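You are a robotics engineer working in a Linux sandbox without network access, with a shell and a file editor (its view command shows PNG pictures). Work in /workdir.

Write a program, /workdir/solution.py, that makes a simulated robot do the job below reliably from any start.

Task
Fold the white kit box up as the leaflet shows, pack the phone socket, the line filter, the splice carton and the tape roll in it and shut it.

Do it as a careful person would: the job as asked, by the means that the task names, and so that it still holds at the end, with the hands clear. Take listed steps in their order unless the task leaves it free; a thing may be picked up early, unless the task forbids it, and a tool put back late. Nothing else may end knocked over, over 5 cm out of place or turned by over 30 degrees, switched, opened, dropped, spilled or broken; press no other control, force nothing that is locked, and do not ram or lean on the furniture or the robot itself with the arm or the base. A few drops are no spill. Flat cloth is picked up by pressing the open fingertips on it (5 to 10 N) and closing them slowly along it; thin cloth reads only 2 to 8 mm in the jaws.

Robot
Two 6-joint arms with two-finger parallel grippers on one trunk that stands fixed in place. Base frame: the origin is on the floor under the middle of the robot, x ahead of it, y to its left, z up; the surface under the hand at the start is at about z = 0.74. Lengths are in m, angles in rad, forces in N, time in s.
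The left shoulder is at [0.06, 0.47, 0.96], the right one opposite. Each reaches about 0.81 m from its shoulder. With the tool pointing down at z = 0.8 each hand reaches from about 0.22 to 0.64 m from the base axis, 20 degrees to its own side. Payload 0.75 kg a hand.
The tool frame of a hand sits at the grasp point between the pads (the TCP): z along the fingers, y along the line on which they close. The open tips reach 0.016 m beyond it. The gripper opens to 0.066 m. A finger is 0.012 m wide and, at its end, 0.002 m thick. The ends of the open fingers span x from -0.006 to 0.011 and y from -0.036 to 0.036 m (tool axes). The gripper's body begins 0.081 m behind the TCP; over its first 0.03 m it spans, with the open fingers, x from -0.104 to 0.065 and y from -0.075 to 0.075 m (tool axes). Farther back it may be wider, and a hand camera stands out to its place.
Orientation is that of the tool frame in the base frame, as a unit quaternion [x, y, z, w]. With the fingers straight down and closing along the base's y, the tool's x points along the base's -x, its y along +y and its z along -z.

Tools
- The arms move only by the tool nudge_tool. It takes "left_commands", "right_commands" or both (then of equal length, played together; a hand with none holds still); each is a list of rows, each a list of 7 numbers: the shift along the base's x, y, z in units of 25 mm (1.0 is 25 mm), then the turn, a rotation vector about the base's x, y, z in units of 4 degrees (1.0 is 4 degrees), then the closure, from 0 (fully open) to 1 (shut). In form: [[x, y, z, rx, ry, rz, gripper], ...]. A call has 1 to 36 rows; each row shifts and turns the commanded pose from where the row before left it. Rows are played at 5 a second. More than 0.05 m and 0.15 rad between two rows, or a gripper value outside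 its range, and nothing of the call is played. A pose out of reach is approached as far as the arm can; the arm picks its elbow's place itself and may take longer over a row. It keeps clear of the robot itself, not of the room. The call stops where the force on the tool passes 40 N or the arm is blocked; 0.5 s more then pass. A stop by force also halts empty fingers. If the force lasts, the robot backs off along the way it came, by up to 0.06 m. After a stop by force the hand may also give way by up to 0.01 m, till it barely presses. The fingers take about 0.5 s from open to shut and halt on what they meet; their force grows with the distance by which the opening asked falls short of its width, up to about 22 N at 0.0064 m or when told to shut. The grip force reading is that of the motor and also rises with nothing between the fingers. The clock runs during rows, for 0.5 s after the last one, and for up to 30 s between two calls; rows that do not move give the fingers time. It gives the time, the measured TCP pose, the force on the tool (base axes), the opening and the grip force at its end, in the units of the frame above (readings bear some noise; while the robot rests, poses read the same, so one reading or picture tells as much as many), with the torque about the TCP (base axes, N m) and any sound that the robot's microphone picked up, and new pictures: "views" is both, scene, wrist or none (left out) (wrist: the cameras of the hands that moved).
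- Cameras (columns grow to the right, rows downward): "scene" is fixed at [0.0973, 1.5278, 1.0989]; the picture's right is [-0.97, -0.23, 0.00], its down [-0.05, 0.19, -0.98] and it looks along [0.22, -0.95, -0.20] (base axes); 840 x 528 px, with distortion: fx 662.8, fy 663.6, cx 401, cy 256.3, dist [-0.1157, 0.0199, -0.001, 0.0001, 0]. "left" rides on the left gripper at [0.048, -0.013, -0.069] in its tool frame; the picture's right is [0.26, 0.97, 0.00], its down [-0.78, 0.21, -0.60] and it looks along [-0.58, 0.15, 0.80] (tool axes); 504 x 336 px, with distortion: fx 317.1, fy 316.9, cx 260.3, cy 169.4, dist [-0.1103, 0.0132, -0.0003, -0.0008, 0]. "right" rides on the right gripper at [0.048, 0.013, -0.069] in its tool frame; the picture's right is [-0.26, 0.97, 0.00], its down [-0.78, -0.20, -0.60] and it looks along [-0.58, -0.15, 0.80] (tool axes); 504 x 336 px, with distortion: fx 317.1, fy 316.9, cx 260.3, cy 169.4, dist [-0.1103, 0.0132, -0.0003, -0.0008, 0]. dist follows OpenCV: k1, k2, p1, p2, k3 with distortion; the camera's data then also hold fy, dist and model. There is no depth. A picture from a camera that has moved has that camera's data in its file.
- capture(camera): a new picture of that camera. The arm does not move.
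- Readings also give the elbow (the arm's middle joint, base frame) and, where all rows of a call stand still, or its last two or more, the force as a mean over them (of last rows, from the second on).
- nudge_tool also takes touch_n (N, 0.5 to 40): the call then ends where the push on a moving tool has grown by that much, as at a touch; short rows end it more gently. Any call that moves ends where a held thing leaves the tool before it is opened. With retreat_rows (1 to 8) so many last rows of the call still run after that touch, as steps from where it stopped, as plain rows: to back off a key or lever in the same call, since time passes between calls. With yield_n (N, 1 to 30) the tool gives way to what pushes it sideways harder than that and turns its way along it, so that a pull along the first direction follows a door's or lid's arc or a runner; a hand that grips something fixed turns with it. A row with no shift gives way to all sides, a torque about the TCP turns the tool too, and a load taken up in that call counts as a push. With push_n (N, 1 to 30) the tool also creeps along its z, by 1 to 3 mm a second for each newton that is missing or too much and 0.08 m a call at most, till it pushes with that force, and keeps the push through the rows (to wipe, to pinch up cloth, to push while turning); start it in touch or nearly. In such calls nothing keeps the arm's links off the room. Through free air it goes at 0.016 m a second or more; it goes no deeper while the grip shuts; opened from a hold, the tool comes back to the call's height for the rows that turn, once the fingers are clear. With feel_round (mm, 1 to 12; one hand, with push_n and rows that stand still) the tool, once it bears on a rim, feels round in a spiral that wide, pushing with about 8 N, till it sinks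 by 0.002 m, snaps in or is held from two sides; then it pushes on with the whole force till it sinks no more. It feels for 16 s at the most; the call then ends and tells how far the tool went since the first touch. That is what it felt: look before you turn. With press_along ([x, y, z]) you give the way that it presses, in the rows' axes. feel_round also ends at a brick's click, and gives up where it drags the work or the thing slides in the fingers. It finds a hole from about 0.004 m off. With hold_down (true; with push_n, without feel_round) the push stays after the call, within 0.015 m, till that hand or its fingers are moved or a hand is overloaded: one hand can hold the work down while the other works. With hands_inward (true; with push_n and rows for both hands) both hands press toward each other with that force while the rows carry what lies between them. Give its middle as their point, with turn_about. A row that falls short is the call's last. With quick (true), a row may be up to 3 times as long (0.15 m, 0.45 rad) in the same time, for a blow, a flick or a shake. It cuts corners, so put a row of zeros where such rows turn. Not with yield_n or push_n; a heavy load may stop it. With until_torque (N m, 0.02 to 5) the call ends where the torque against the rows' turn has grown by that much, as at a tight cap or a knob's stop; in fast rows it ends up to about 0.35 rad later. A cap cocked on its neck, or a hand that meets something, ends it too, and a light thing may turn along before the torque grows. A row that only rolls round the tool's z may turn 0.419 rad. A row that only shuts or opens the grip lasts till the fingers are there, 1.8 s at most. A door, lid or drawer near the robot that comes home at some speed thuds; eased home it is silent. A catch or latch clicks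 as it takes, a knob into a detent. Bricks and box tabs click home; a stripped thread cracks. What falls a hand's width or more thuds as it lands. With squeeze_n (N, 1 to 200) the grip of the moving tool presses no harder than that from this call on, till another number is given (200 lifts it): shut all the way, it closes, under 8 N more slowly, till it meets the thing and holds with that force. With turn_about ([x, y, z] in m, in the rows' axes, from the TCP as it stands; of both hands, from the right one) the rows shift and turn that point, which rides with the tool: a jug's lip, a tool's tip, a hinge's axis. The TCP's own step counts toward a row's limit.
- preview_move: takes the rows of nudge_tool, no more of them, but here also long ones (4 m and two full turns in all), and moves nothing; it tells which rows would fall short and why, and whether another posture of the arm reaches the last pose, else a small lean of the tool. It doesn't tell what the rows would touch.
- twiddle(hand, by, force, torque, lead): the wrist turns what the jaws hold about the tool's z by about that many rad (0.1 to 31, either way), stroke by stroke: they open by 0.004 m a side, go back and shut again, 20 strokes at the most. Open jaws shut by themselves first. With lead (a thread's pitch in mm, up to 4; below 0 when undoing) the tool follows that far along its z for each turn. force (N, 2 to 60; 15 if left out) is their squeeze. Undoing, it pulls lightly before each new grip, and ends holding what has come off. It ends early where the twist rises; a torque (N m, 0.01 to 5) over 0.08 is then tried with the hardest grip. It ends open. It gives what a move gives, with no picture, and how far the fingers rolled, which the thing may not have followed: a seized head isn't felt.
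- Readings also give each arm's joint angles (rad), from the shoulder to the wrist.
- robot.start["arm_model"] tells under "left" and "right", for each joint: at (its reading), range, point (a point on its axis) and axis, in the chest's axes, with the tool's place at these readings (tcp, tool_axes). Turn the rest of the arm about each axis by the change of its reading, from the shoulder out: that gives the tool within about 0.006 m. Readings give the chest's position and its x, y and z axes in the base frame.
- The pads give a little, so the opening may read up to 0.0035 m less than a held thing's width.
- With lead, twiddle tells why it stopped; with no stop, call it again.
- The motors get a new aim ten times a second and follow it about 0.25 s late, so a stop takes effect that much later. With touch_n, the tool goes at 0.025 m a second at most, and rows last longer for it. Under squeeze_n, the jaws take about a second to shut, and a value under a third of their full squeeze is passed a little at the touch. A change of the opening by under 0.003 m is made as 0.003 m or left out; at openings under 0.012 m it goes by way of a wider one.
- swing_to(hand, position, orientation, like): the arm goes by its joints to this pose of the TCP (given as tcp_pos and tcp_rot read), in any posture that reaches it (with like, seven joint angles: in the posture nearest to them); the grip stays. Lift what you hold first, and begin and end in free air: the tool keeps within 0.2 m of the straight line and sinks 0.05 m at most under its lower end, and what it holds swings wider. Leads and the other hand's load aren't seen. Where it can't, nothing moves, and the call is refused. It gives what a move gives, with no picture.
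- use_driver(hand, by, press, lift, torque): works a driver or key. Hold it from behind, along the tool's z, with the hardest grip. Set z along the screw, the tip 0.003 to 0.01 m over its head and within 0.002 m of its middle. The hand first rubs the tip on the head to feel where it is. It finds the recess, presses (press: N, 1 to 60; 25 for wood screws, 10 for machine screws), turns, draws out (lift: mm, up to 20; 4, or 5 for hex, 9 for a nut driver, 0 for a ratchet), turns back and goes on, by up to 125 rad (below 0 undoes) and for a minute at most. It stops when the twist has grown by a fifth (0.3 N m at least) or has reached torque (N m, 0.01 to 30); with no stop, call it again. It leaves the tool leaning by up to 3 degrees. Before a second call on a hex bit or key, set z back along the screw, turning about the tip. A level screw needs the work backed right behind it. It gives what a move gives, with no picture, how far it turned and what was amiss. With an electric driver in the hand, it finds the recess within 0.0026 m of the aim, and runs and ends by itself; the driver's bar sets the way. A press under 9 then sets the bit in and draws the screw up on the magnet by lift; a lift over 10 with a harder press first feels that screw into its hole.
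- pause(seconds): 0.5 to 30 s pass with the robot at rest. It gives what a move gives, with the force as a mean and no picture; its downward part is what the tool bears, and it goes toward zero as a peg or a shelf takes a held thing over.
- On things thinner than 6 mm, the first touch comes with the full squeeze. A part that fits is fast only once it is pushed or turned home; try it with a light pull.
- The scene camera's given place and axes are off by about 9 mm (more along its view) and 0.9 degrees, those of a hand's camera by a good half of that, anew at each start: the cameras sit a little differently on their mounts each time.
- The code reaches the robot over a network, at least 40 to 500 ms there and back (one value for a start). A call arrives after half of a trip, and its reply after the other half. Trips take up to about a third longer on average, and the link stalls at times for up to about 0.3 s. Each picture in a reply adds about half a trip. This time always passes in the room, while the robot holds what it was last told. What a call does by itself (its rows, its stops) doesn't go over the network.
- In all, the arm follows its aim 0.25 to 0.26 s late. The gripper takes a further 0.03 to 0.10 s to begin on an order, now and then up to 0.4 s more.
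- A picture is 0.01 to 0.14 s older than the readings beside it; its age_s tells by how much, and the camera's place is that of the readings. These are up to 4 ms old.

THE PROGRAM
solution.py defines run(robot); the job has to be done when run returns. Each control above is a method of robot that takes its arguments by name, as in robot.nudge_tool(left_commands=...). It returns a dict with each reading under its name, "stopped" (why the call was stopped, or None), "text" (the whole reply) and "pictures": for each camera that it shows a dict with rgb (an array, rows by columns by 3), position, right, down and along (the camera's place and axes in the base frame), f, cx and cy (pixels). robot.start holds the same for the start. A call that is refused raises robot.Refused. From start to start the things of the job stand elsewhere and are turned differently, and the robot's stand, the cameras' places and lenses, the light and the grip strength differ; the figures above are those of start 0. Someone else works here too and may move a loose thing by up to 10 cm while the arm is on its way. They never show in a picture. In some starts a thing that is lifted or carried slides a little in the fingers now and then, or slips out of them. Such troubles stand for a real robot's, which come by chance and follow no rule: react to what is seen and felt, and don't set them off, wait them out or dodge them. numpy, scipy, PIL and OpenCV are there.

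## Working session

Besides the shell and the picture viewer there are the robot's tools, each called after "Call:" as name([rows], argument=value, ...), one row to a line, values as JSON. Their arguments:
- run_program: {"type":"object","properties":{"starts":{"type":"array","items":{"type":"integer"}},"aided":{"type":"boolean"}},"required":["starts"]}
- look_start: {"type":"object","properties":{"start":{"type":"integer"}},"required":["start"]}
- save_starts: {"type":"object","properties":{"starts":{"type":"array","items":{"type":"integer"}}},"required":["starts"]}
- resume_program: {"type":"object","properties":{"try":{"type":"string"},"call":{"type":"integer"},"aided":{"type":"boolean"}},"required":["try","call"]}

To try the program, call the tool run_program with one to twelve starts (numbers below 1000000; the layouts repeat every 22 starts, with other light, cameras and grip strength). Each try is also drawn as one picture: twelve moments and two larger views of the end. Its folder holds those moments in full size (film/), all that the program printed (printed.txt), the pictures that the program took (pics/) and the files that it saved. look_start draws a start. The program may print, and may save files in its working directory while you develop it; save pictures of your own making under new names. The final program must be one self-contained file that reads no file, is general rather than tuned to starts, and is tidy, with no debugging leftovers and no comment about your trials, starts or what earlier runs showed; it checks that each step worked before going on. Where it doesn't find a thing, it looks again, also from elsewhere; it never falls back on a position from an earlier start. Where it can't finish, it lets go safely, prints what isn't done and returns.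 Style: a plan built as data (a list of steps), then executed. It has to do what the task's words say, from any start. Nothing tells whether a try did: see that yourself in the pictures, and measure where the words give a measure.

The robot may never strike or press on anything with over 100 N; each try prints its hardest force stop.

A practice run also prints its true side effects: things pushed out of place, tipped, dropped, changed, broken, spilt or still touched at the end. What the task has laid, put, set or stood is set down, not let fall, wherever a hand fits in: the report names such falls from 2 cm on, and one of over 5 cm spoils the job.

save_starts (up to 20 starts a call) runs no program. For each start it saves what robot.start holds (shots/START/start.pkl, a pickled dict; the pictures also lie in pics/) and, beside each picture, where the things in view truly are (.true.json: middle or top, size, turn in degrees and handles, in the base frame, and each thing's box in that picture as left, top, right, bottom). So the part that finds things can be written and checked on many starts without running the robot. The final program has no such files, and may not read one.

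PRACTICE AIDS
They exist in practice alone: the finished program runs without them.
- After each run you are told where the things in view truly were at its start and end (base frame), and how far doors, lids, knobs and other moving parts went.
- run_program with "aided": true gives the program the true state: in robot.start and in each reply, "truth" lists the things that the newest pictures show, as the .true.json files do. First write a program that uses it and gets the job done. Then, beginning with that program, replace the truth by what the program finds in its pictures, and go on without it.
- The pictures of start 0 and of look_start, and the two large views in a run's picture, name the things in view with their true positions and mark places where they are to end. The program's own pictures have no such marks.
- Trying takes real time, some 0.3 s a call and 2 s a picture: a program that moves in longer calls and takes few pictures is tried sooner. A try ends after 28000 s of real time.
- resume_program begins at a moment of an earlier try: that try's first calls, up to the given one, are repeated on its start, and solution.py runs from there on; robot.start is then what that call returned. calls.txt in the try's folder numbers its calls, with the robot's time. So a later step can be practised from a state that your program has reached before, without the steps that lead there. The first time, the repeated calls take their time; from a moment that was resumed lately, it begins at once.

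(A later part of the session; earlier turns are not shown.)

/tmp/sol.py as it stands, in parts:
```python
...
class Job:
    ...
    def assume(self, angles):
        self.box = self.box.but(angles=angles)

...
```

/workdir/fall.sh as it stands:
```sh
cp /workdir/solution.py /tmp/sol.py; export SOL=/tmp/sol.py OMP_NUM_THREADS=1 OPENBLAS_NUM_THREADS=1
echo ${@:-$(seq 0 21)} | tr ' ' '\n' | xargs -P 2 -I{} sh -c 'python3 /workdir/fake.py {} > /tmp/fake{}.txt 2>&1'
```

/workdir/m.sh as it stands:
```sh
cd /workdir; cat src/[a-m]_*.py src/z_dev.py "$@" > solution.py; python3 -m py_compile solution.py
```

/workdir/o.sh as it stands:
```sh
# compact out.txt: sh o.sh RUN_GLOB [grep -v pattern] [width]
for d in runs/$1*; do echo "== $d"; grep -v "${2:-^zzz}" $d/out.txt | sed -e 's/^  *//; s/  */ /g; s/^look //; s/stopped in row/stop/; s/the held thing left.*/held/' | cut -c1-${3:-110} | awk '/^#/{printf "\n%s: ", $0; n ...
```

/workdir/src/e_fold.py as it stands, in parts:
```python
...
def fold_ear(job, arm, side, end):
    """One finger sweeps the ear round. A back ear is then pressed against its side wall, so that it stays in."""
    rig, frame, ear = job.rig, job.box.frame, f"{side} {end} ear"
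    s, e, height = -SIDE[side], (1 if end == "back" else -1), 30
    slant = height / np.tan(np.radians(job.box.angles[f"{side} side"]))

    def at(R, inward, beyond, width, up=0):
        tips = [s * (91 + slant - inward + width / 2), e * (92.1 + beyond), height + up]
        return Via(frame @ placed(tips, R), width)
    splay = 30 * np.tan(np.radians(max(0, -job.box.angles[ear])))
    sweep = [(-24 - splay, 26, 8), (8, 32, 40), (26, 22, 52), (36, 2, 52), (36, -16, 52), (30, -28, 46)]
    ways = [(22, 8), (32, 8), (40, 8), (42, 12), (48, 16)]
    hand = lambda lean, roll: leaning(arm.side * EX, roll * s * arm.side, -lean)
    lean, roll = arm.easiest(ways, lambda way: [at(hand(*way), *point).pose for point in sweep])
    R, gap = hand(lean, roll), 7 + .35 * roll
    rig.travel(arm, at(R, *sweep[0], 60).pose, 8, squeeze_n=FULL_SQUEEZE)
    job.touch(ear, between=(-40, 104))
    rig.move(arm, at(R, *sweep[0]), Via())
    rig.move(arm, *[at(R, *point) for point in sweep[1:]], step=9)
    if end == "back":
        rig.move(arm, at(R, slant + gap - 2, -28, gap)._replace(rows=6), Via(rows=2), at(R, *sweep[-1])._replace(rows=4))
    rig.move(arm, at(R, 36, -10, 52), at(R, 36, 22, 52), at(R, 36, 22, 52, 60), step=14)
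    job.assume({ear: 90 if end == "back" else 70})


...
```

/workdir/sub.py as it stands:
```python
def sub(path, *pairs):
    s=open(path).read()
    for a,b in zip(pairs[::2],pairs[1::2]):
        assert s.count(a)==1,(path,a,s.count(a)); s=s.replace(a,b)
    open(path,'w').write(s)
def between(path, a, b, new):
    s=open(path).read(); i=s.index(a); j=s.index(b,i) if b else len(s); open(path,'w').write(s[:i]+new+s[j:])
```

View /workdir/v/a.png

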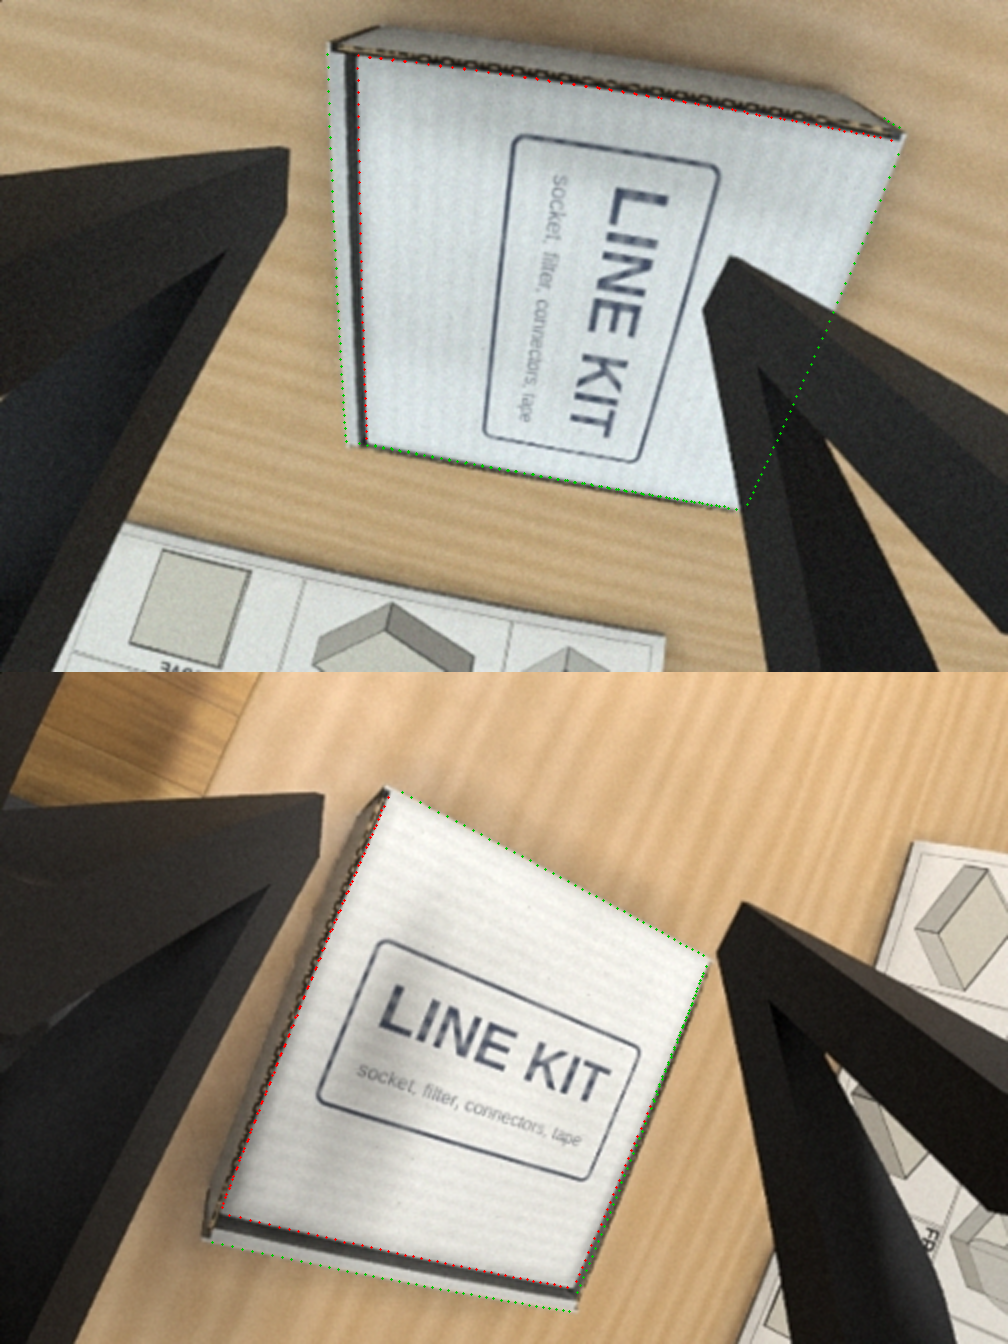

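```bash
cd /workdir; python3 - <<'E'
from sub import *
sub('src/e_fold.py','''    job.assume({ear: 90 if end == "back" else 70})''','''    job.assume({ear: 90, f"{side} side": 91} if end == "back" else {ear: 70})''')
E
sh m.sh; sh fall.sh 7 15 21 10; for s in 7 15 21 10; do cat /tmp/fake$s.txt | grep -v "^# \(2[1-4]\|[4-9]\|1[0-9]\) \|cal 1\|heard" | uniq | tr '\n' '|' | sed 's/  */ /g; s/tilt0 //g; s/skew0 //g' | cut -c1-1200; echo; echo; done
```

```text
The box is folded, packed and shut.|# 0 blank found and left hand calibrated c0 t0|# 1 way clear for the blank c17 t67| plan l line f n120 None| plan l phone n120 tilt34 -> 350,-168| plan l line f n78 -> 518,660| plan l line f n84 -> 518,660| plan l splice n117 tilt46 skew8 -> 542,-72| plan l splice n120 tilt46 skew8 -> 542,-72|# 2 left side up c46 t144|# 3 blank in the middle c74 t223| cal 8 []| ~ ['seat', 'fold'] left n12 maxstep 0.10 min q4 0.95 near 457 True| d1.1 FW WT| d0.9+ FW WT|# 20 back wall and lid up c316 t926| plan l phone n21 None| plan r phone n120 -> 326,-24| plan l phone n21 -> 411,87| plan l line f n21 -> 340,104| plan l splice n21 None| plan r splice n120 tilt14 -> 326,-24| plan l splice n21 -> 427,162| plan l tape r n21 None| plan r tape r n120 tilt24 skew30 -> 326,-24| plan l tape r n21 -> 349,169|# 25 lid shut c391 t1136|real 34 sim 1188.1999999999991 |||


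things found: the tape roll is not to be seen|The box is folded, packed and shut.|# 0 blank found and left hand calibrated c0 t0|# 1 way clear for the blank c17 t67|# 2 left side up c20 t79|# 3 blank in the middle c48 t159| ~ ['calibrate', 'work'] right n10 maxstep 0.09 min q4 0.98 near 999 True| cal 8 []| TROUBLE c81 the tape roll is not to be seen|# 20 back wall and lid up c303 t904| plan l phone n21 None| plan r phone n120 -> 326,-24| plan l phone n21 -> 411,87| plan l line f n21 None| plan r line f n120 -> 326,-24| plan l line f n21 -> 340,104| plan l splice n21 None| plan r splice n120 -> 326,-24| plan l splice n21 -> 427,162| plan l tape r n21 None| plan r tape r n120 tilt45 -> 326,-24| plan l tape r n21 -> 349,169|# 25 lid shut c387 t1146|real 27 sim 1197.9999999999995 |||


The box is folded, packed and shut.|# 0 blank found and left hand calibrated c0 t0|# 1 way clear for the blank c17 t61|# 2 left side up c21 t79|# 3 blank in the middle c49 t152| cal 8 []|# 20 back wall and lid up c300 t883| plan l phone n21 None| plan r phone n120 -> 314,-24| plan l phone n21 -> 411,87| plan l line f n21 None| plan r line f n120 tilt24 -> 314,-24| plan l line f n21 -> 340,104| plan l splice n21 None| plan r splice n120 -> 314,-24| plan l splice n21 -> 427,162| plan l tape r n21 None| plan r tape r n120 tilt24 skew75 -> 314,-24| plan l tape r n21 -> 349,169|# 25 lid shut c384 t1130|real 24 sim 1181.3999999999992 |||


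The box is folded, packed and shut.|# 0 blank found and left hand calibrated c0 t0|# 1 way clear for the blank c17 t63| plan l line f n96 -> 326,624| plan l phone n89 tilt34 -> 350,-168| plan l phone n90 tilt34 -> 350,-168|# 2 left side up c39 t132|# 3 blank in the middle c62 t193| cal 8 []| d1.2 FW WT| d0.7+ FW WT|# 20 back wall and lid up c299 t894| plan l phone n21 None| plan r phone n120 -> 326,-24| plan l phone n21 -> 411,87| plan l line f n21 -> 340,104| plan l splice n21 None| plan r splice n120 tilt35 skew24 -> 326,-24| plan l splice n21 -> 427,162| plan l tape r n21 None| plan r tape r n120 -> 326,-24| plan l tape r n21 -> 349,169|# 25 lid shut c374 t1101|real 26 sim 1152.3999999999994 |||
```

Call:
run_program(starts=[0,3,7,15], aided=true)

```text
start 0: the program ran to its end; ended at 412 s after 125 calls; force stops 0; side effects: none; picture: runs/059_start0/film.png
truly, at the start (base frame, m): white kit box middle [0.441, 0.353, 0.741], turned 50.0 degrees; phone socket middle [0.381, 0.015, 0.752], turned -127.0 degrees; white kit box inside top [0.44, 0.354, 0.742], turned 50.0 degrees; line filter middle [0.464, -0.051, 0.751], turned 79.0 degrees; splice carton middle [0.352, 0.113, 0.752], turned -99.0 degrees; tape roll middle [0.558, 0.056, 0.749], turned -12.0 degrees; white kit box left side middle [0.366, 0.263, 0.741], turned to -0.0 degrees (shut 90.0, open 0.0); white kit box front wall middle [0.534, 0.276, 0.741], turned to 0.0 degrees (shut 90.0, open 0.0); white kit box left front ear middle [0.46, 0.186, 0.741], turned to 0.0 degrees (shut 90.0, open 0.0); white kit box wall top middle [0.555, 0.258, 0.741], turned to -0.0 degrees (shut 90.0, open 0.0); white kit box back wall middle [0.348, 0.43, 0.741], turned to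 -0.1 degrees (shut 90.0, open 0.0); white kit box left back ear middle [0.274, 0.34, 0.741], turned to -0.0 degrees (shut 90.0, open 0.0); white kit box right side middle [0.516, 0.443, 0.741], turned to -0.0 degrees (shut 90.0, open 0.0); white kit box inner wall middle [0.577, 0.24, 0.741], turned to -0.0 degrees (shut 90.0, open 0.0); white kit box right front ear middle [0.609, 0.365, 0.741], turned to 0.0 degrees (shut 90.0, open 0.0); white kit box right back ear middle [0.423, 0.52, 0.741], turned to -0.0 degrees (shut 90.0, open 0.0)
truly, at the end (base frame, m): white kit box middle [0.395, 0.166, 0.741], turned 2.0 degrees; phone socket middle [0.655, 0.448, 0.752], turned 151.0 degrees; white kit box inside top [0.395, 0.167, 0.742], turned 2.0 degrees; line filter middle [0.607, -0.014, 0.751], turned 147.0 degrees; splice carton middle [0.277, 0.065, 0.752], turned -88.0 degrees; tape roll middle [0.563, 0.023, 0.749], turned 18.0 degrees; white kit box left lid wing middle [0.279, 0.404, 0.741], turned to 0.1 degrees (shut 90.0, open 0.0); white kit box left back ear middle [0.293, 0.283, 0.766], turned to -0.0 degrees (shut 90.0, open 0.0); white kit box lid middle [0.388, 0.403, 0.741], turned to 0.0 degrees (shut 90.0, open 0.0); white kit box lid flap middle [0.384, 0.516, 0.741], turned to -0.0 degrees (shut 90.0, open 0.0); white kit box back wall middle [0.392, 0.286, 0.741], turned to -0.0 degrees (shut 90.0, open 0.0); white kit box right lid wing middle [0.496, 0.411, 0.741], turned to 0.4 degrees (shut 90.0, open 0.0); white kit box left side middle [0.297, 0.163, 0.766], turned to 73.5 degrees (shut 90.0, open 0.0); white kit box right back ear middle [0.508, 0.289, 0.741], turned to 0.3 degrees (shut 90.0, open 0.0); white kit box right side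 middle [0.512, 0.169, 0.741], turned to 0.3 degrees (shut 90.0, open 0.0); white kit box left front ear middle [0.301, 0.041, 0.766], turned to 0.6 degrees (shut 90.0, open 0.0)
truly, parts that move: white kit box left side turns from 90 (shut) to 0 (open) degrees: -0 at the start, -0 to 134.3 on the way, 73.5 at the end; white kit box front wall turns from 90 (shut) to 0 (open) degrees: 0 at the start, 0 to 0.3 on the way, 0.2 at the end; white kit box left front ear turns from 90 (shut) to 0 (open) degrees: 0 at the start, -0.1 to 0.6 on the way, 0.6 at the end; white kit box wall top turns from 90 (shut) to 0 (open) degrees: -0 at the start, -0 to -0 on the way, -0 at the end; white kit box back wall turns from 90 (shut) to 0 (open) degrees: -0.1 at the start, -0.3 to 0.2 on the way, -0 at the end; white kit box left back ear turns from 90 (shut) to 0 (open) degrees: -0 at the start, -0 to 0.2 on the way, -0 at the end; white kit box right side turns from 90 (shut) to 0 (open) degrees: -0 at the start, -0 to 0.3 on the way, 0.3 at the end; white kit box inner wall turns from 90 (shut) to 0 (open) degrees: -0 at the start, -0 to -0 on the way, 0 at the end
things found: the splice carton is not to be seen
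things found: the splice carton is not to be seen
Not done: things found; room to fold; right side up; left side upright; left wing up; right wing up; flap up; inner wall's edge raised; box in both hands' reach; right front ear in; left front ear in; front wall up; inner wall creased; inner wall rolled and its tabs home; back ears in; back wall and lid up; phone socket packed; line filter packed; splice carton packed; tape roll packed; lid shut

start 3: the program ran to its end; ended at 1872 s after 490 calls; force stops 3, the hardest at 40 N; side effects: none; picture: runs/059_start3/film.png
truly, at the start (base frame, m): white kit box middle [0.48, 0.017, 0.741], turned 5.0 degrees; phone socket middle [0.362, -0.23, 0.752], turned -29.0 degrees; white kit box inside top [0.48, 0.018, 0.742], turned 5.0 degrees; line filter middle [0.44, -0.242, 0.751], turned -89.0 degrees; splice carton middle [0.613, -0.266, 0.752], turned -68.0 degrees; tape roll middle [0.515, -0.204, 0.751], turned 107.0 degrees; white kit box left side middle [0.364, 0.007, 0.741], turned to -0.0 degrees (shut 90.0, open 0.0); white kit box left back ear middle [0.354, 0.126, 0.741], turned to 0.0 degrees (shut 90.0, open 0.0); white kit box back wall middle [0.47, 0.137, 0.741], turned to 0.0 degrees (shut 90.0, open 0.0); white kit box left front ear middle [0.374, -0.114, 0.741], turned to -0.0 degrees (shut 90.0, open 0.0); white kit box left lid wing middle [0.351, 0.248, 0.741], turned to 0.0 degrees (shut 90.0, open 0.0); white kit box inner wall middle [0.496, -0.16, 0.741], turned to 0.0 degrees (shut 90.0, open 0.0); white kit box front wall middle [0.491, -0.104, 0.741], turned to 0.0 degrees (shut 90.0, open 0.0); white kit box wall top middle [0.493, -0.132, 0.741],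 turned to -0.0 degrees (shut 90.0, open 0.0); white kit box lid middle [0.46, 0.254, 0.741], turned to 0.0 degrees (shut 90.0, open 0.0); white kit box right side middle [0.597, 0.027, 0.741], turned to 0.0 degrees (shut 90.0, open 0.0)
truly, at the end (base frame, m): white kit box middle [0.374, 0.156, 0.741], turned 3.0 degrees; phone socket middle [0.362, -0.23, 0.752], turned -29.0 degrees; white kit box inside top [0.374, 0.157, 0.742], turned 3.0 degrees; line filter middle [0.44, -0.242, 0.751], turned -89.0 degrees; splice carton middle [0.613, -0.266, 0.752], turned -68.0 degrees; tape roll middle [0.511, -0.202, 0.749], turned 112.0 degrees; white kit box left lid wing middle [0.276, 0.393, 0.762], turned to 94.6 degrees (shut 90.0, open 0.0); white kit box lid flap middle [0.356, 0.492, 0.762], turned to 69.4 degrees (shut 90.0, open 0.0); white kit box lid middle [0.362, 0.394, 0.741], turned to -0.0 degrees (shut 90.0, open 0.0); white kit box left back ear middle [0.269, 0.271, 0.766], turned to -7.4 degrees (shut 90.0, open 0.0); white kit box right lid wing middle [0.45, 0.402, 0.762], turned to 85.8 degrees (shut 90.0, open 0.0); white kit box back wall middle [0.368, 0.277, 0.741], turned to 0.0 degrees (shut 90.0, open 0.0); white kit box right back ear middle [0.466, 0.281, 0.766], turned to -5.3 degrees (shut 90.0, open 0.0); white kit box left side middle [0.279, 0.151, 0.767], turned to 80.5 degrees (shut 90.0, open 0.0); white kit box right side middle [0.469, 0.161, 0.767], turned to 79.9 degrees (shut 90.0, open 0.0); white kit box left front ear middle [0.312, 0.056, 0.771], turned to 80.3 degrees (shut 90.0, open 0.0)
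truly, parts that move: white kit box left side turns from 90 (shut) to 0 (open) degrees: -0 at the start, -0 to 146.6 on the way, 80.5 at the end; white kit box left back ear turns from 90 (shut) to 0 (open) degrees: 0 at the start, -21.6 to 0.1 on the way, -7.4 at the end; white kit box back wall turns from 90 (shut) to 0 (open) degrees: 0 at the start, -0.8 to 1.5 on the way, 0 at the end; white kit box left front ear turns from 90 (shut) to 0 (open) degrees: -0 at the start, -21.4 to 136.6 on the way, 80.3 at the end; white kit box left lid wing turns from 90 (shut) to 0 (open) degrees: 0 at the start, 0 to 172 on the way, 94.6 at the end; white kit box inner wall turns from 90 (shut) to 0 (open) degrees: 0 at the start, -0.5 to 108.6 on the way, 65.7 at the end; white kit box front wall turns from 90 (shut) to 0 (open) degrees: 0 at the start, -0.1 to 94.6 on the way, 50.7 at the end; white kit box wall top turns from 90 (shut) to 0 (open) degrees: -0 at the start, -0.1 to 20.2 on the way, 10.3 at the end
inner wall rolled and its tabs home: a move was stopped: stopped in row 8 (right hand): the force on the tool passed its limit at 40 N (the readings are from after the stop); the commanded pose is now the measured one
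inner wall rolled and its tabs home: the box is not to be made out
inner wall rolled and its tabs home: the box is not to be made out
inner wall rolled and its tabs home: a move was stopped: stopped in row 8 (right hand): the force on the tool passed its limit at 40 N (the readings are from after the stop); the commanded pose is now the measured one
Not done: inner wall rolled and its tabs home; back ears in; back wall and lid up; phone socket packed; line filter packed; splice carton packed; tape roll packed; lid shut

start 7: the program ran to its end; ended at 2162 s after 711 calls; force stops 0; side effects: kit filter on the floor; kit filter was dropped, not set down; picture: runs/059_start7/film.png
truly, at the start (base frame, m): white kit box middle [0.514, 0.222, 0.741], turned -15.0 degrees; phone socket middle [0.405, -0.055, 0.752], turned -1.0 degrees; white kit box inside top [0.514, 0.223, 0.742], turned -15.0 degrees; line filter middle [0.351, 0.026, 0.751], turned -33.0 degrees; splice carton middle [0.514, -0.051, 0.752], turned -98.0 degrees; tape roll middle [0.598, -0.104, 0.749], turned 145.0 degrees; white kit box left side middle [0.401, 0.253, 0.741], turned to -0.0 degrees (shut 90.0, open 0.0); white kit box left front ear middle [0.369, 0.136, 0.741], turned to 0.0 degrees (shut 90.0, open 0.0); white kit box front wall middle [0.482, 0.106, 0.741], turned to 0.0 degrees (shut 90.0, open 0.0); white kit box left back ear middle [0.433, 0.369, 0.741], turned to -0.0 degrees (shut 90.0, open 0.0); white kit box wall top middle [0.474, 0.078, 0.741], turned to -0.0 degrees (shut 90.0, open 0.0); white kit box inner wall middle [0.467, 0.051, 0.741], turned to -0.0 degrees (shut 90.0, open 0.0); white kit box back wall middle [0.546,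 0.338, 0.741], turned to -0.1 degrees (shut 90.0, open 0.0); white kit box right side middle [0.627, 0.191, 0.741], turned to -0.0 degrees (shut 90.0, open 0.0); white kit box right front ear middle [0.594, 0.074, 0.741], turned to 0.0 degrees (shut 90.0, open 0.0); white kit box left lid wing middle [0.473, 0.484, 0.741], turned to 0.0 degrees (shut 90.0, open 0.0)
truly, at the end (base frame, m): white kit box middle [0.385, 0.137, 0.741], turned 1.0 degrees; phone socket middle [0.408, 0.086, 0.754], turned -89.0 degrees; white kit box inside top [0.385, 0.138, 0.742], turned 1.0 degrees; line filter middle [0.379, -0.491, 0.011], turned -56.0 degrees; splice carton middle [0.468, -0.131, 0.752], turned -67.0 degrees; tape roll middle [0.598, -0.104, 0.749], turned 145.0 degrees; white kit box lid flap middle [0.382, 0.457, 0.835], turned to 66.4 degrees (shut 90.0, open 0.0); white kit box left lid wing middle [0.295, 0.364, 0.807], turned to 88.9 degrees (shut 90.0, open 0.0); white kit box lid middle [0.383, 0.368, 0.785], turned to -1.8 degrees (shut 90.0, open 0.0); white kit box right lid wing middle [0.469, 0.366, 0.806], turned to 94.1 degrees (shut 90.0, open 0.0); white kit box left back ear middle [0.321, 0.23, 0.766], turned to 87.1 degrees (shut 90.0, open 0.0); white kit box back wall middle [0.384, 0.256, 0.75], turned to 19.2 degrees (shut 90.0, open 0.0); white kit box right back ear middle [0.447, 0.231, 0.766], turned to 88.2 degrees (shut 90.0, open 0.0); white kit box left side middle [0.295, 0.136, 0.767], turned to 90.9 degrees (shut 90.0, open 0.0); white kit box right side middle [0.476, 0.138, 0.767], turned to 91.3 degrees (shut 90.0, open 0.0); white kit box wall top middle [0.386, 0.045, 0.793], turned to 87.6 degrees (shut 90.0, open 0.0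)
truly, parts that move: white kit box left side turns from 90 (shut) to 0 (open) degrees: -0 at the start, -0 to 148 on the way, 90.9 at the end; white kit box left front ear turns from 90 (shut) to 0 (open) degrees: 0 at the start, -21.9 to 135.5 on the way, 89.6 at the end; white kit box front wall turns from 90 (shut) to 0 (open) degrees: 0 at the start, -0.1 to 93.7 on the way, 89.5 at the end; white kit box left back ear turns from 90 (shut) to 0 (open) degrees: -0 at the start, -21.8 to 140.4 on the way, 87.1 at the end; white kit box wall top turns from 90 (shut) to 0 (open) degrees: -0 at the start, -0 to 101.7 on the way, 87.6 at the end; white kit box inner wall turns from 90 (shut) to 0 (open) degrees: -0 at the start, -0 to 105.6 on the way, 91.6 at the end; white kit box back wall turns from 90 (shut) to 0 (open) degrees: -0.1 at the start, -1.1 to 90.5 on the way, 19.2 at the end; white kit box right side turns from 90 (shut) to 0 (open) degrees: -0 at the start, -0 to 147.8 on the way, 91.3 at the end
line filter packed: the line filter is not where it was
line filter packed: the line filter is not to be seen
line filter packed: the line filter is not to be seen
line filter packed: the line filter is not to be seen
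line filter packed: the line filter is not to be seen
line filter packed: the line filter is not to be seen
line filter packed: the line filter is not to be seen
line filter packed: the line filter is not to be seen
line filter packed: the line filter is not to be seen
line filter packed: the line filter is not to be seen
line filter packed: the line filter is not to be seen
line filter packed: the line filter is not to be seen
Not done: line filter packed; splice carton packed; tape roll packed; lid shut

start 15: the program ran to its end; ended at 1734 s after 591 calls; force stops 6, the hardest at 40 N; side effects: none; picture: runs/059_start15/film.png
truly, at the start (base frame, m): white kit box middle [0.464, 0.047, 0.741], turned -17.0 degrees; phone socket middle [0.365, -0.187, 0.752], turned -84.0 degrees; white kit box inside top [0.465, 0.048, 0.742], turned -17.0 degrees; line filter middle [0.441, -0.154, 0.753], turned -117.0 degrees; splice carton middle [0.525, -0.158, 0.754], turned 58.0 degrees; tape roll middle [0.68, -0.133, 0.749], turned 25.0 degrees; white kit box left side middle [0.352, 0.081, 0.741], turned to -0.0 degrees (shut 90.0, open 0.0); white kit box left back ear middle [0.388, 0.196, 0.741], turned to 0.0 degrees (shut 90.0, open 0.0); white kit box left front ear middle [0.317, -0.035, 0.741], turned to -0.0 degrees (shut 90.0, open 0.0); white kit box back wall middle [0.5, 0.162, 0.741], turned to -0.0 degrees (shut 90.0, open 0.0); white kit box front wall middle [0.429, -0.068, 0.741], turned to -0.0 degrees (shut 90.0, open 0.0); white kit box wall top middle [0.421, -0.096, 0.741], turned to -0.0 degrees (shut 90.0, open 0.0); white kit box left lid wing middle [0.432, 0.31, 0.741], turned to 0.0 degrees (shut 90.0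, open 0.0); white kit box inner wall middle [0.412, -0.122, 0.741], turned to 0.0 degrees (shut 90.0, open 0.0); white kit box right side middle [0.576, 0.013, 0.741], turned to 0.0 degrees (shut 90.0, open 0.0); white kit box lid middle [0.534, 0.274, 0.741], turned to 0.0 degrees (shut 90.0, open 0.0)
truly, at the end (base frame, m): white kit box middle [0.373, 0.137, 0.741], turned -1.0 degrees; line filter middle [0.327, 0.11, 0.753], turned 178.0 degrees; splice carton middle [0.416, 0.165, 0.754], turned -2.0 degrees; tape roll middle [0.337, 0.17, 0.751], turned 40.0 degrees; white kit box left lid wing middle [0.291, 0.378, 0.78], turned to 88.5 degrees (shut 90.0, open 0.0); white kit box lid flap middle [0.381, 0.47, 0.786], turned to 69.3 degrees (shut 90.0, open 0.0); white kit box lid middle [0.379, 0.373, 0.759], turned to -9.8 degrees (shut 90.0, open 0.0); white kit box right lid wing middle [0.465, 0.374, 0.78], turned to 93.3 degrees (shut 90.0, open 0.0); white kit box left back ear middle [0.312, 0.233, 0.767], turned to 85.8 degrees (shut 90.0, open 0.0); white kit box back wall middle [0.376, 0.257, 0.747], turned to 13.6 degrees (shut 90.0, open 0.0); white kit box right back ear middle [0.438, 0.229, 0.766], turned to 87.7 degrees (shut 90.0, open 0.0); white kit box left side middle [0.282, 0.14, 0.767], turned to 90.3 degrees (shut 90.0, open 0.0); white kit box right side middle [0.464, 0.135, 0.767], turned to 91.1 degrees (shut 90.0, open 0.0); white kit box wall top middle [0.371, 0.045, 0.793], turned to 90.5 degrees (shut 90.0, open 0.0); white kit box front wall middle [0.371, 0.043, 0.767], turned to 89.5 degrees (shut 90.0, open 0.0)
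truly, parts that move: white kit box left side turns from 90 (shut) to 0 (open) degrees: -0 at the start, -0 to 146.2 on the way, 90.3 at the end; white kit box left back ear turns from 90 (shut) to 0 (open) degrees: 0 at the start, -21 to 140.7 on the way, 85.8 at the end; white kit box left front ear turns from 90 (shut) to 0 (open) degrees: -0 at the start, -20.7 to 137.5 on the way, 89.6 at the end; white kit box back wall turns from 90 (shut) to 0 (open) degrees: -0 at the start, -3.2 to 16.3 on the way, 13.6 at the end; white kit box front wall turns from 90 (shut) to 0 (open) degrees: -0 at the start, -0.1 to 95.3 on the way, 89.5 at the end; white kit box wall top turns from 90 (shut) to 0 (open) degrees: -0 at the start, -0.1 to 101.1 on the way, 90.5 at the end; white kit box left lid wing turns from 90 (shut) to 0 (open) degrees: 0 at the start, 0 to 172 on the way, 88.5 at the end; white kit box inner wall turns from 90 (shut) to 0 (open) degrees: 0 at the start, -0.1 to 105.5 on the way, 88.7 at the end
inner wall rolled and its tabs home: a move was stopped: stopped in row 8 (right hand): the force on the tool passed its limit at 40 N (the readings are from after the stop); the commanded pose is now the measured one
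line filter packed: the line filter is not held as planned
lid shut: a move was stopped: stopped in row 11 (left hand): the force on the tool passed its limit at 40 N (the readings are from after the stop); the commanded pose is now the measured one
lid shut: a move was stopped: stopped in row 10 (left hand): the force on the tool passed its limit at 40 N (the readings are from after the stop); the commanded pose is now the measured one
lid shut: a move was stopped: stopped in row 10 (left hand): the force on the tool passed its limit at 40 N (the readings are from after the stop); the commanded pose is now the measured one
lid shut: a move was stopped: stopped in row 11 (left hand): the force on the tool passed its limit at 40 N (the readings are from after the stop); the commanded pose is now the measured one
lid shut: a move was stopped: stopped in row 12 (left hand): the force on the tool passed its limit at 40 N (the readings are from after the stop); the commanded pose is now the measured one
Not done: lid shut
```

```bash
cd /workdir; sh o.sh 059_start0; sh o.sh 059_start3
```

```text
== runs/059_start0

# 0 blank found and left hand calibrated c0 t0: c18 1.00 d0.5  | cal 13 [1.0, 2.0, 3.0, 4.0, 2.0, 3.0, 1.0, 1.0, 1.0, 1.0, 2.0, 3.0, 2.0] | 
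# 1 way clear for the blank c18 t70: see c19 phone 371,12 e0,-1 | see c19 line f 452,-54 e1,1 | plan l phone n120 tilt0 skew0 -> 650,444  | see c20 line f 450,-53 e3,1 | see c20 phone 370,12 e1,-1 | plan l phone n120 tilt0 skew0 -> 650,444  | plan l line f n120 tilt45 skew0 -> 590,-12  | see c30 line f 454,-53 e2,3 | plan l line f n120 tilt45 skew0 -> 590,-12  | 
# 2 left side up c39 t125: c47 1.00 d0.6 0.4,0.5,0.1 LS4/4 | c54 1.00 d0.5 0.7,0.6,0.0 LS25/24 | c63 1.00 d0.7 0.5,0.7,0.1 LS47/46 | c73 1.00 d0.7 0.0,1.1,-0.1 LS70/70 LFE-0/-0 LBE0/0 | 
# 3 blank in the middle c73 t219: c81 0.65 d0.5 -0.5,-0.1,0.0 | c82+ 0.78 d0.4 -0.7,0.1,-0.0 | c83++ 0.97 d0.3 -0.5,-0.0,0.2 | 
# 4 right hand calibrated c83 t251: c94 1.00 d0.7 -0.4,-0.1,0.0 | cal 8 [4.0, 1.0, 3.0, 1.0, 2.0, 3.0, 1.0, 2.0] | 
# 5 things found c94 t304: see c96 tape r 553,18 e1,0 | MISS c109 splice 267,63 | TROUBLE c109 the splice carton is not to be seen | TROUBLE c124 the splice carton is not to be seen | real 531 sim 412.1 | LS74 | 
17:37:23
== runs/059_start3

# 0 blank found and left hand calibrated c0 t0: c18 1.00 d0.5  | cal 13 [3.0, 6.0, 6.0, 6.0, 11.0, 5.0, 5.0, 10.0, 5.0, 11.0, 18.0, 12.0, 7.0] | 
# 1 way clear for the blank c18 t67: 
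# 2 left side up c20 t75: c28 0.97 d0.6 1.7,-0.3,-0.3 | c35 1.00 d0.6 1.8,0.0,-0.2 LS20/20 | c43 1.00 d0.7 2.1,-0.3,-0.3 LS36/36 | c51 1.00 d0.6 1.1,0.0,-0.3 LS57/57 | c61 1.00 d0.6 1.2,-0.3,-0.2 LS73/73 LFE-1/-1 LBE-1/-1 | 
# 3 blank in the middle c61 t180: c69 0.98 d0.8 1.6,-0.1,-0.3 | 
# 4 right hand calibrated c69 t199: c80 1.00 d0.7 2.1,0.4,-0.1 | cal 7 [2.0, 2.0, 3.0, 2.0, 3.0, 2.0, 2.0] | 
# 5 things found c80 t243: see c82 phone 364,-237 e2,1 | see c82 tape r 514,-214 e3,0 | MISS c83 line f 439,-253 | see c84 splice 615,-281 e4,0 | see c85 line f 442,-252 e3,1 | 
# 6 room to fold c85 t258: 
# 7 right side up c85 t258: c95 1.00 d0.6 1.8,-0.3,-0.3 RS12/12 | c103 1.00 d0.7 2.2,-0.3,-0.6 RS30/31 | c111 1.00 d0.6 2.1,-0.3,-0.2 RS54/54 | c118 1.00 d0.8 1.0,0.6,-0.3 | c126 1.00 d0.9 1.4,0.4,-0.6 RS73/72 RFE-1/-1 RBE-1/-1 | ! 132 stop 21 (left hand): held | c137 0.99 d0.8 1.9,0.8,-0.3 RS81/80 RFE-5/-5 RBE-5/-5 | 
# 8 left side upright c137 t394: ! 143 stop 17 (left hand): held | c148 0.97 d0.9 2.1,1.3,-0.2 LS81/81 LFE-5/-5 LBE-5/-5 | 
# 9 left wing up c148 t418: c157 1.00 d1.2 1.5,0.3,-0.4 LW2/1 | c158+ 1.00 d0.6 1.3,0.4,-0.4 LW1/1 | c166 0.99 d0.7 1.9,0.0,-0.4 LW27/29 | c175 0.97 d0.7 2.6,0.6,-0.3 LW55/56 | c185 0.96 d0.8 1.6,-0.1,-0.5 LW83/83 | c193 0.99 d0.7 1.7,0.6,-0.3 | ! 200 stop 6 (left hand): the force on the tool passed its limit at 40 N ; the commanded pose is now the measu | c205 1.00 d0.8 1.2,-0.1,-0.6 LW82/83 | c213 0.97 d1.0 1.2,0.2,-0.4 LW95/95 | 
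# 10 right wing up c213 t569: c221 1.00 d1.4 1.8,-0.1,-0.3 RW8/7 | c222+ 0.96 d0.6 1.7,0.0,-0.3 RW7 | c229 1.00 d1.0 2.0,0.2,-0.4 RW24/24 | c236 0.96 d0.9 1.9,-0.2,-0.5 RW57/57 | c246 0.98 d0.9 1.9,0.5,-0.4 RW86/86 | 
# 11 flap up c246 t666: c255 0.99 d0.9 1.9,0.9,-0.3 FL25/27 | c263 0.99 d0.7 2.1,-0.2,-0.3 | c271 0.97 d0.9 2.8,0.1,-0.3 FL54/53 | c281 0.99 d1.1 2.6,0.1,-0.3 FL70/70 | 
# 12 inner wall's edge raised c281 t754: c290 1.00 d1.0 2.2,1.6,-0.1 WT-0/0 | c299 0.99 d0.8 3.0,2.2,-0.4 WT-0/0 | c309 0.99 d1.2 2.4,2.0,-0.2 WT5/6 | c310+ 0.80 d0.6 2.0,2.3,-0.2 WT2/6 | c311++ 0.80 d0.5 1.3,2.5,-0.1 WT2/6 | c319 0.99 d1.1 2.3,1.3,-0.4 WT11/12 | c320+ 0.77 d0.9 1.2,1.3,-0.3 WT7/12 | c321++ 0.80 d0.6 1.3,1.9,-0.2 WT10/12 | 
# 13 box in both hands' reach c321 t859: c329 0.98 d0.8 1.6,1.0,-0.4 | 
# 14 right front ear in c329 t882: c341 0.77 d1.0 0.7,2.4,-0.1 RFE66/68 | c342+ 0.81 d0.7 1.7,2.6,0.0 RFE67/68 | c343++ 0.86 d0.6 1.7,1.9,-0.1 RFE67/68 | 
# 15 left front ear in c343 t930: c355 0.73 d1.9 2.3,1.5,-0.2 LFE66/69 | c356+ 0.98 d0.6 2.8,1.8,-0.2 LFE69/69 | 
# 16 front wall up c356 t972: c370 0.90 d2.0 2.0,2.3,-0.3 FW20/24 WT21/15 | c371+ 0.95 d0.9 1.5,2.3,-0.3 FW22/24 WT16/15 | 
# 17 inner wall creased c371 t1020: c386 0.90 d0.8 1.8,2.1,-0.1 FW4/9 WT63/62 | 
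# 18 inner wall rolled and its tabs home c386 t1067: ! 402 stop 8 (right hand): the force on the tool passed its limit at 40 N ; the commanded pose is now the meas | TROUBLE c402 a move was stopped: stop 8 (right hand): the force on the tool passed its limit at 40 N (the read | c413 0.47 d2.4 8.3,-2.5,-0.3 FW35/50 WT97/63 | c414+ 0.54 d6.5 7.1,-0.4,0.9 FW42 WT68 | c415++ 0.62 d9.3 6.1,-0.3,0.7 FW65 WT44 | c416++ 0.91 d4.5 2.6,0.6,-0.2 FL70 RS80/80 RW86 LS81/81 LW95 FW45/50 WT65/63 | c417++ 0.82 d4.5 2.5,0.5,-0.2 FL70 RS80/80 RW86 LS81/81 LW94 FW45/50 WT64/63 | c418++ 0.74 d4.5 2.3,0.8,-0.1 FL70 RS81/80 RW85 LS81/81 LW95 FW45/50 WT64/63 | c419++ 0.62 d4.5 1.6,-0.7,-0.1 FL70 RS82/80 RW85 LS80/81 LW95 FW-4/50 WT118/63 | TROUBLE c419 the box is not to be made out | c424 0.60 d4.5 8.7,-3.4,-0.3 FW37/50 WT111/63 | c425+ 0.53 d1.4 6.7,-0.7,0.9 FW41/50 WT91/63 | c426++ 0.54 d1.5 7.1,-0.5,1.1 FW42/50 WT68/63 | c427++ 0.90 d4.1 2.2,0.9,-0.3 FL71 RS80/80 RW86 LS80/81 LW95 FW45/50 WT65/63 | c428++ 0.85 d4.1 2.5,1.0,-0.2 FL71 RS80/80 RW86 LS81/81 LW95 FW45/50 WT64/63 | c429++ 0.84 d4.0 2.7,0.1,-0.1 FL70 RS80/80 RW81 LS81/81 LW95 FW44/50 WT65/63 | c430++ 0.75 d4.5 2.6,-0.4,-0.2 FL70 RS80/80 RW86 LS81/81 LW95 FW44/50 WT65/63 | TROUBLE c430 the box is not to be made out | c435 0.77 d2.4 7.1,3.2,0.1 FW-8/50 WT121/63 | c436+ 0.51 d1.0 9.2,7.7,-0.2 FW53/50 WT91/63 | c437++ 0.60 d1.5 6.3,1.9,0.6 FW44/50 WT66/63 | c438++ 0.82 d3.5 1.8,2.0,-0.1 FL61 RS80/80 RW87 LS80/81 LW95 FW51/50 WT52/63 | c439++ 0.80 d2.5 1.9,1.2,-0.2 FL72 RS80/80 RW86 LS81/81 LW95 FW44/50 WT66/63 | ! 455 stop 8 (right hand): the force on the tool passed its limit at 40 N ; the commanded pose is now the meas | TROUBLE c455 a move was stopped: stop 8 (right hand): the force on the tool passed its limit at 40 N (the read |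 c466 0.87 d2.0 1.7,-2.5,-0.1 FW37/50 WT71/65 | c467+ 0.87 d1.2 1.9,1.4,-0.3 FW45/50 WT68/65 | real 3616 sim 1871.5 | LS80 RS80 LFE80 LBE-7 RBE-5 LW95 RW86 FL69 | 
17:37:23
```

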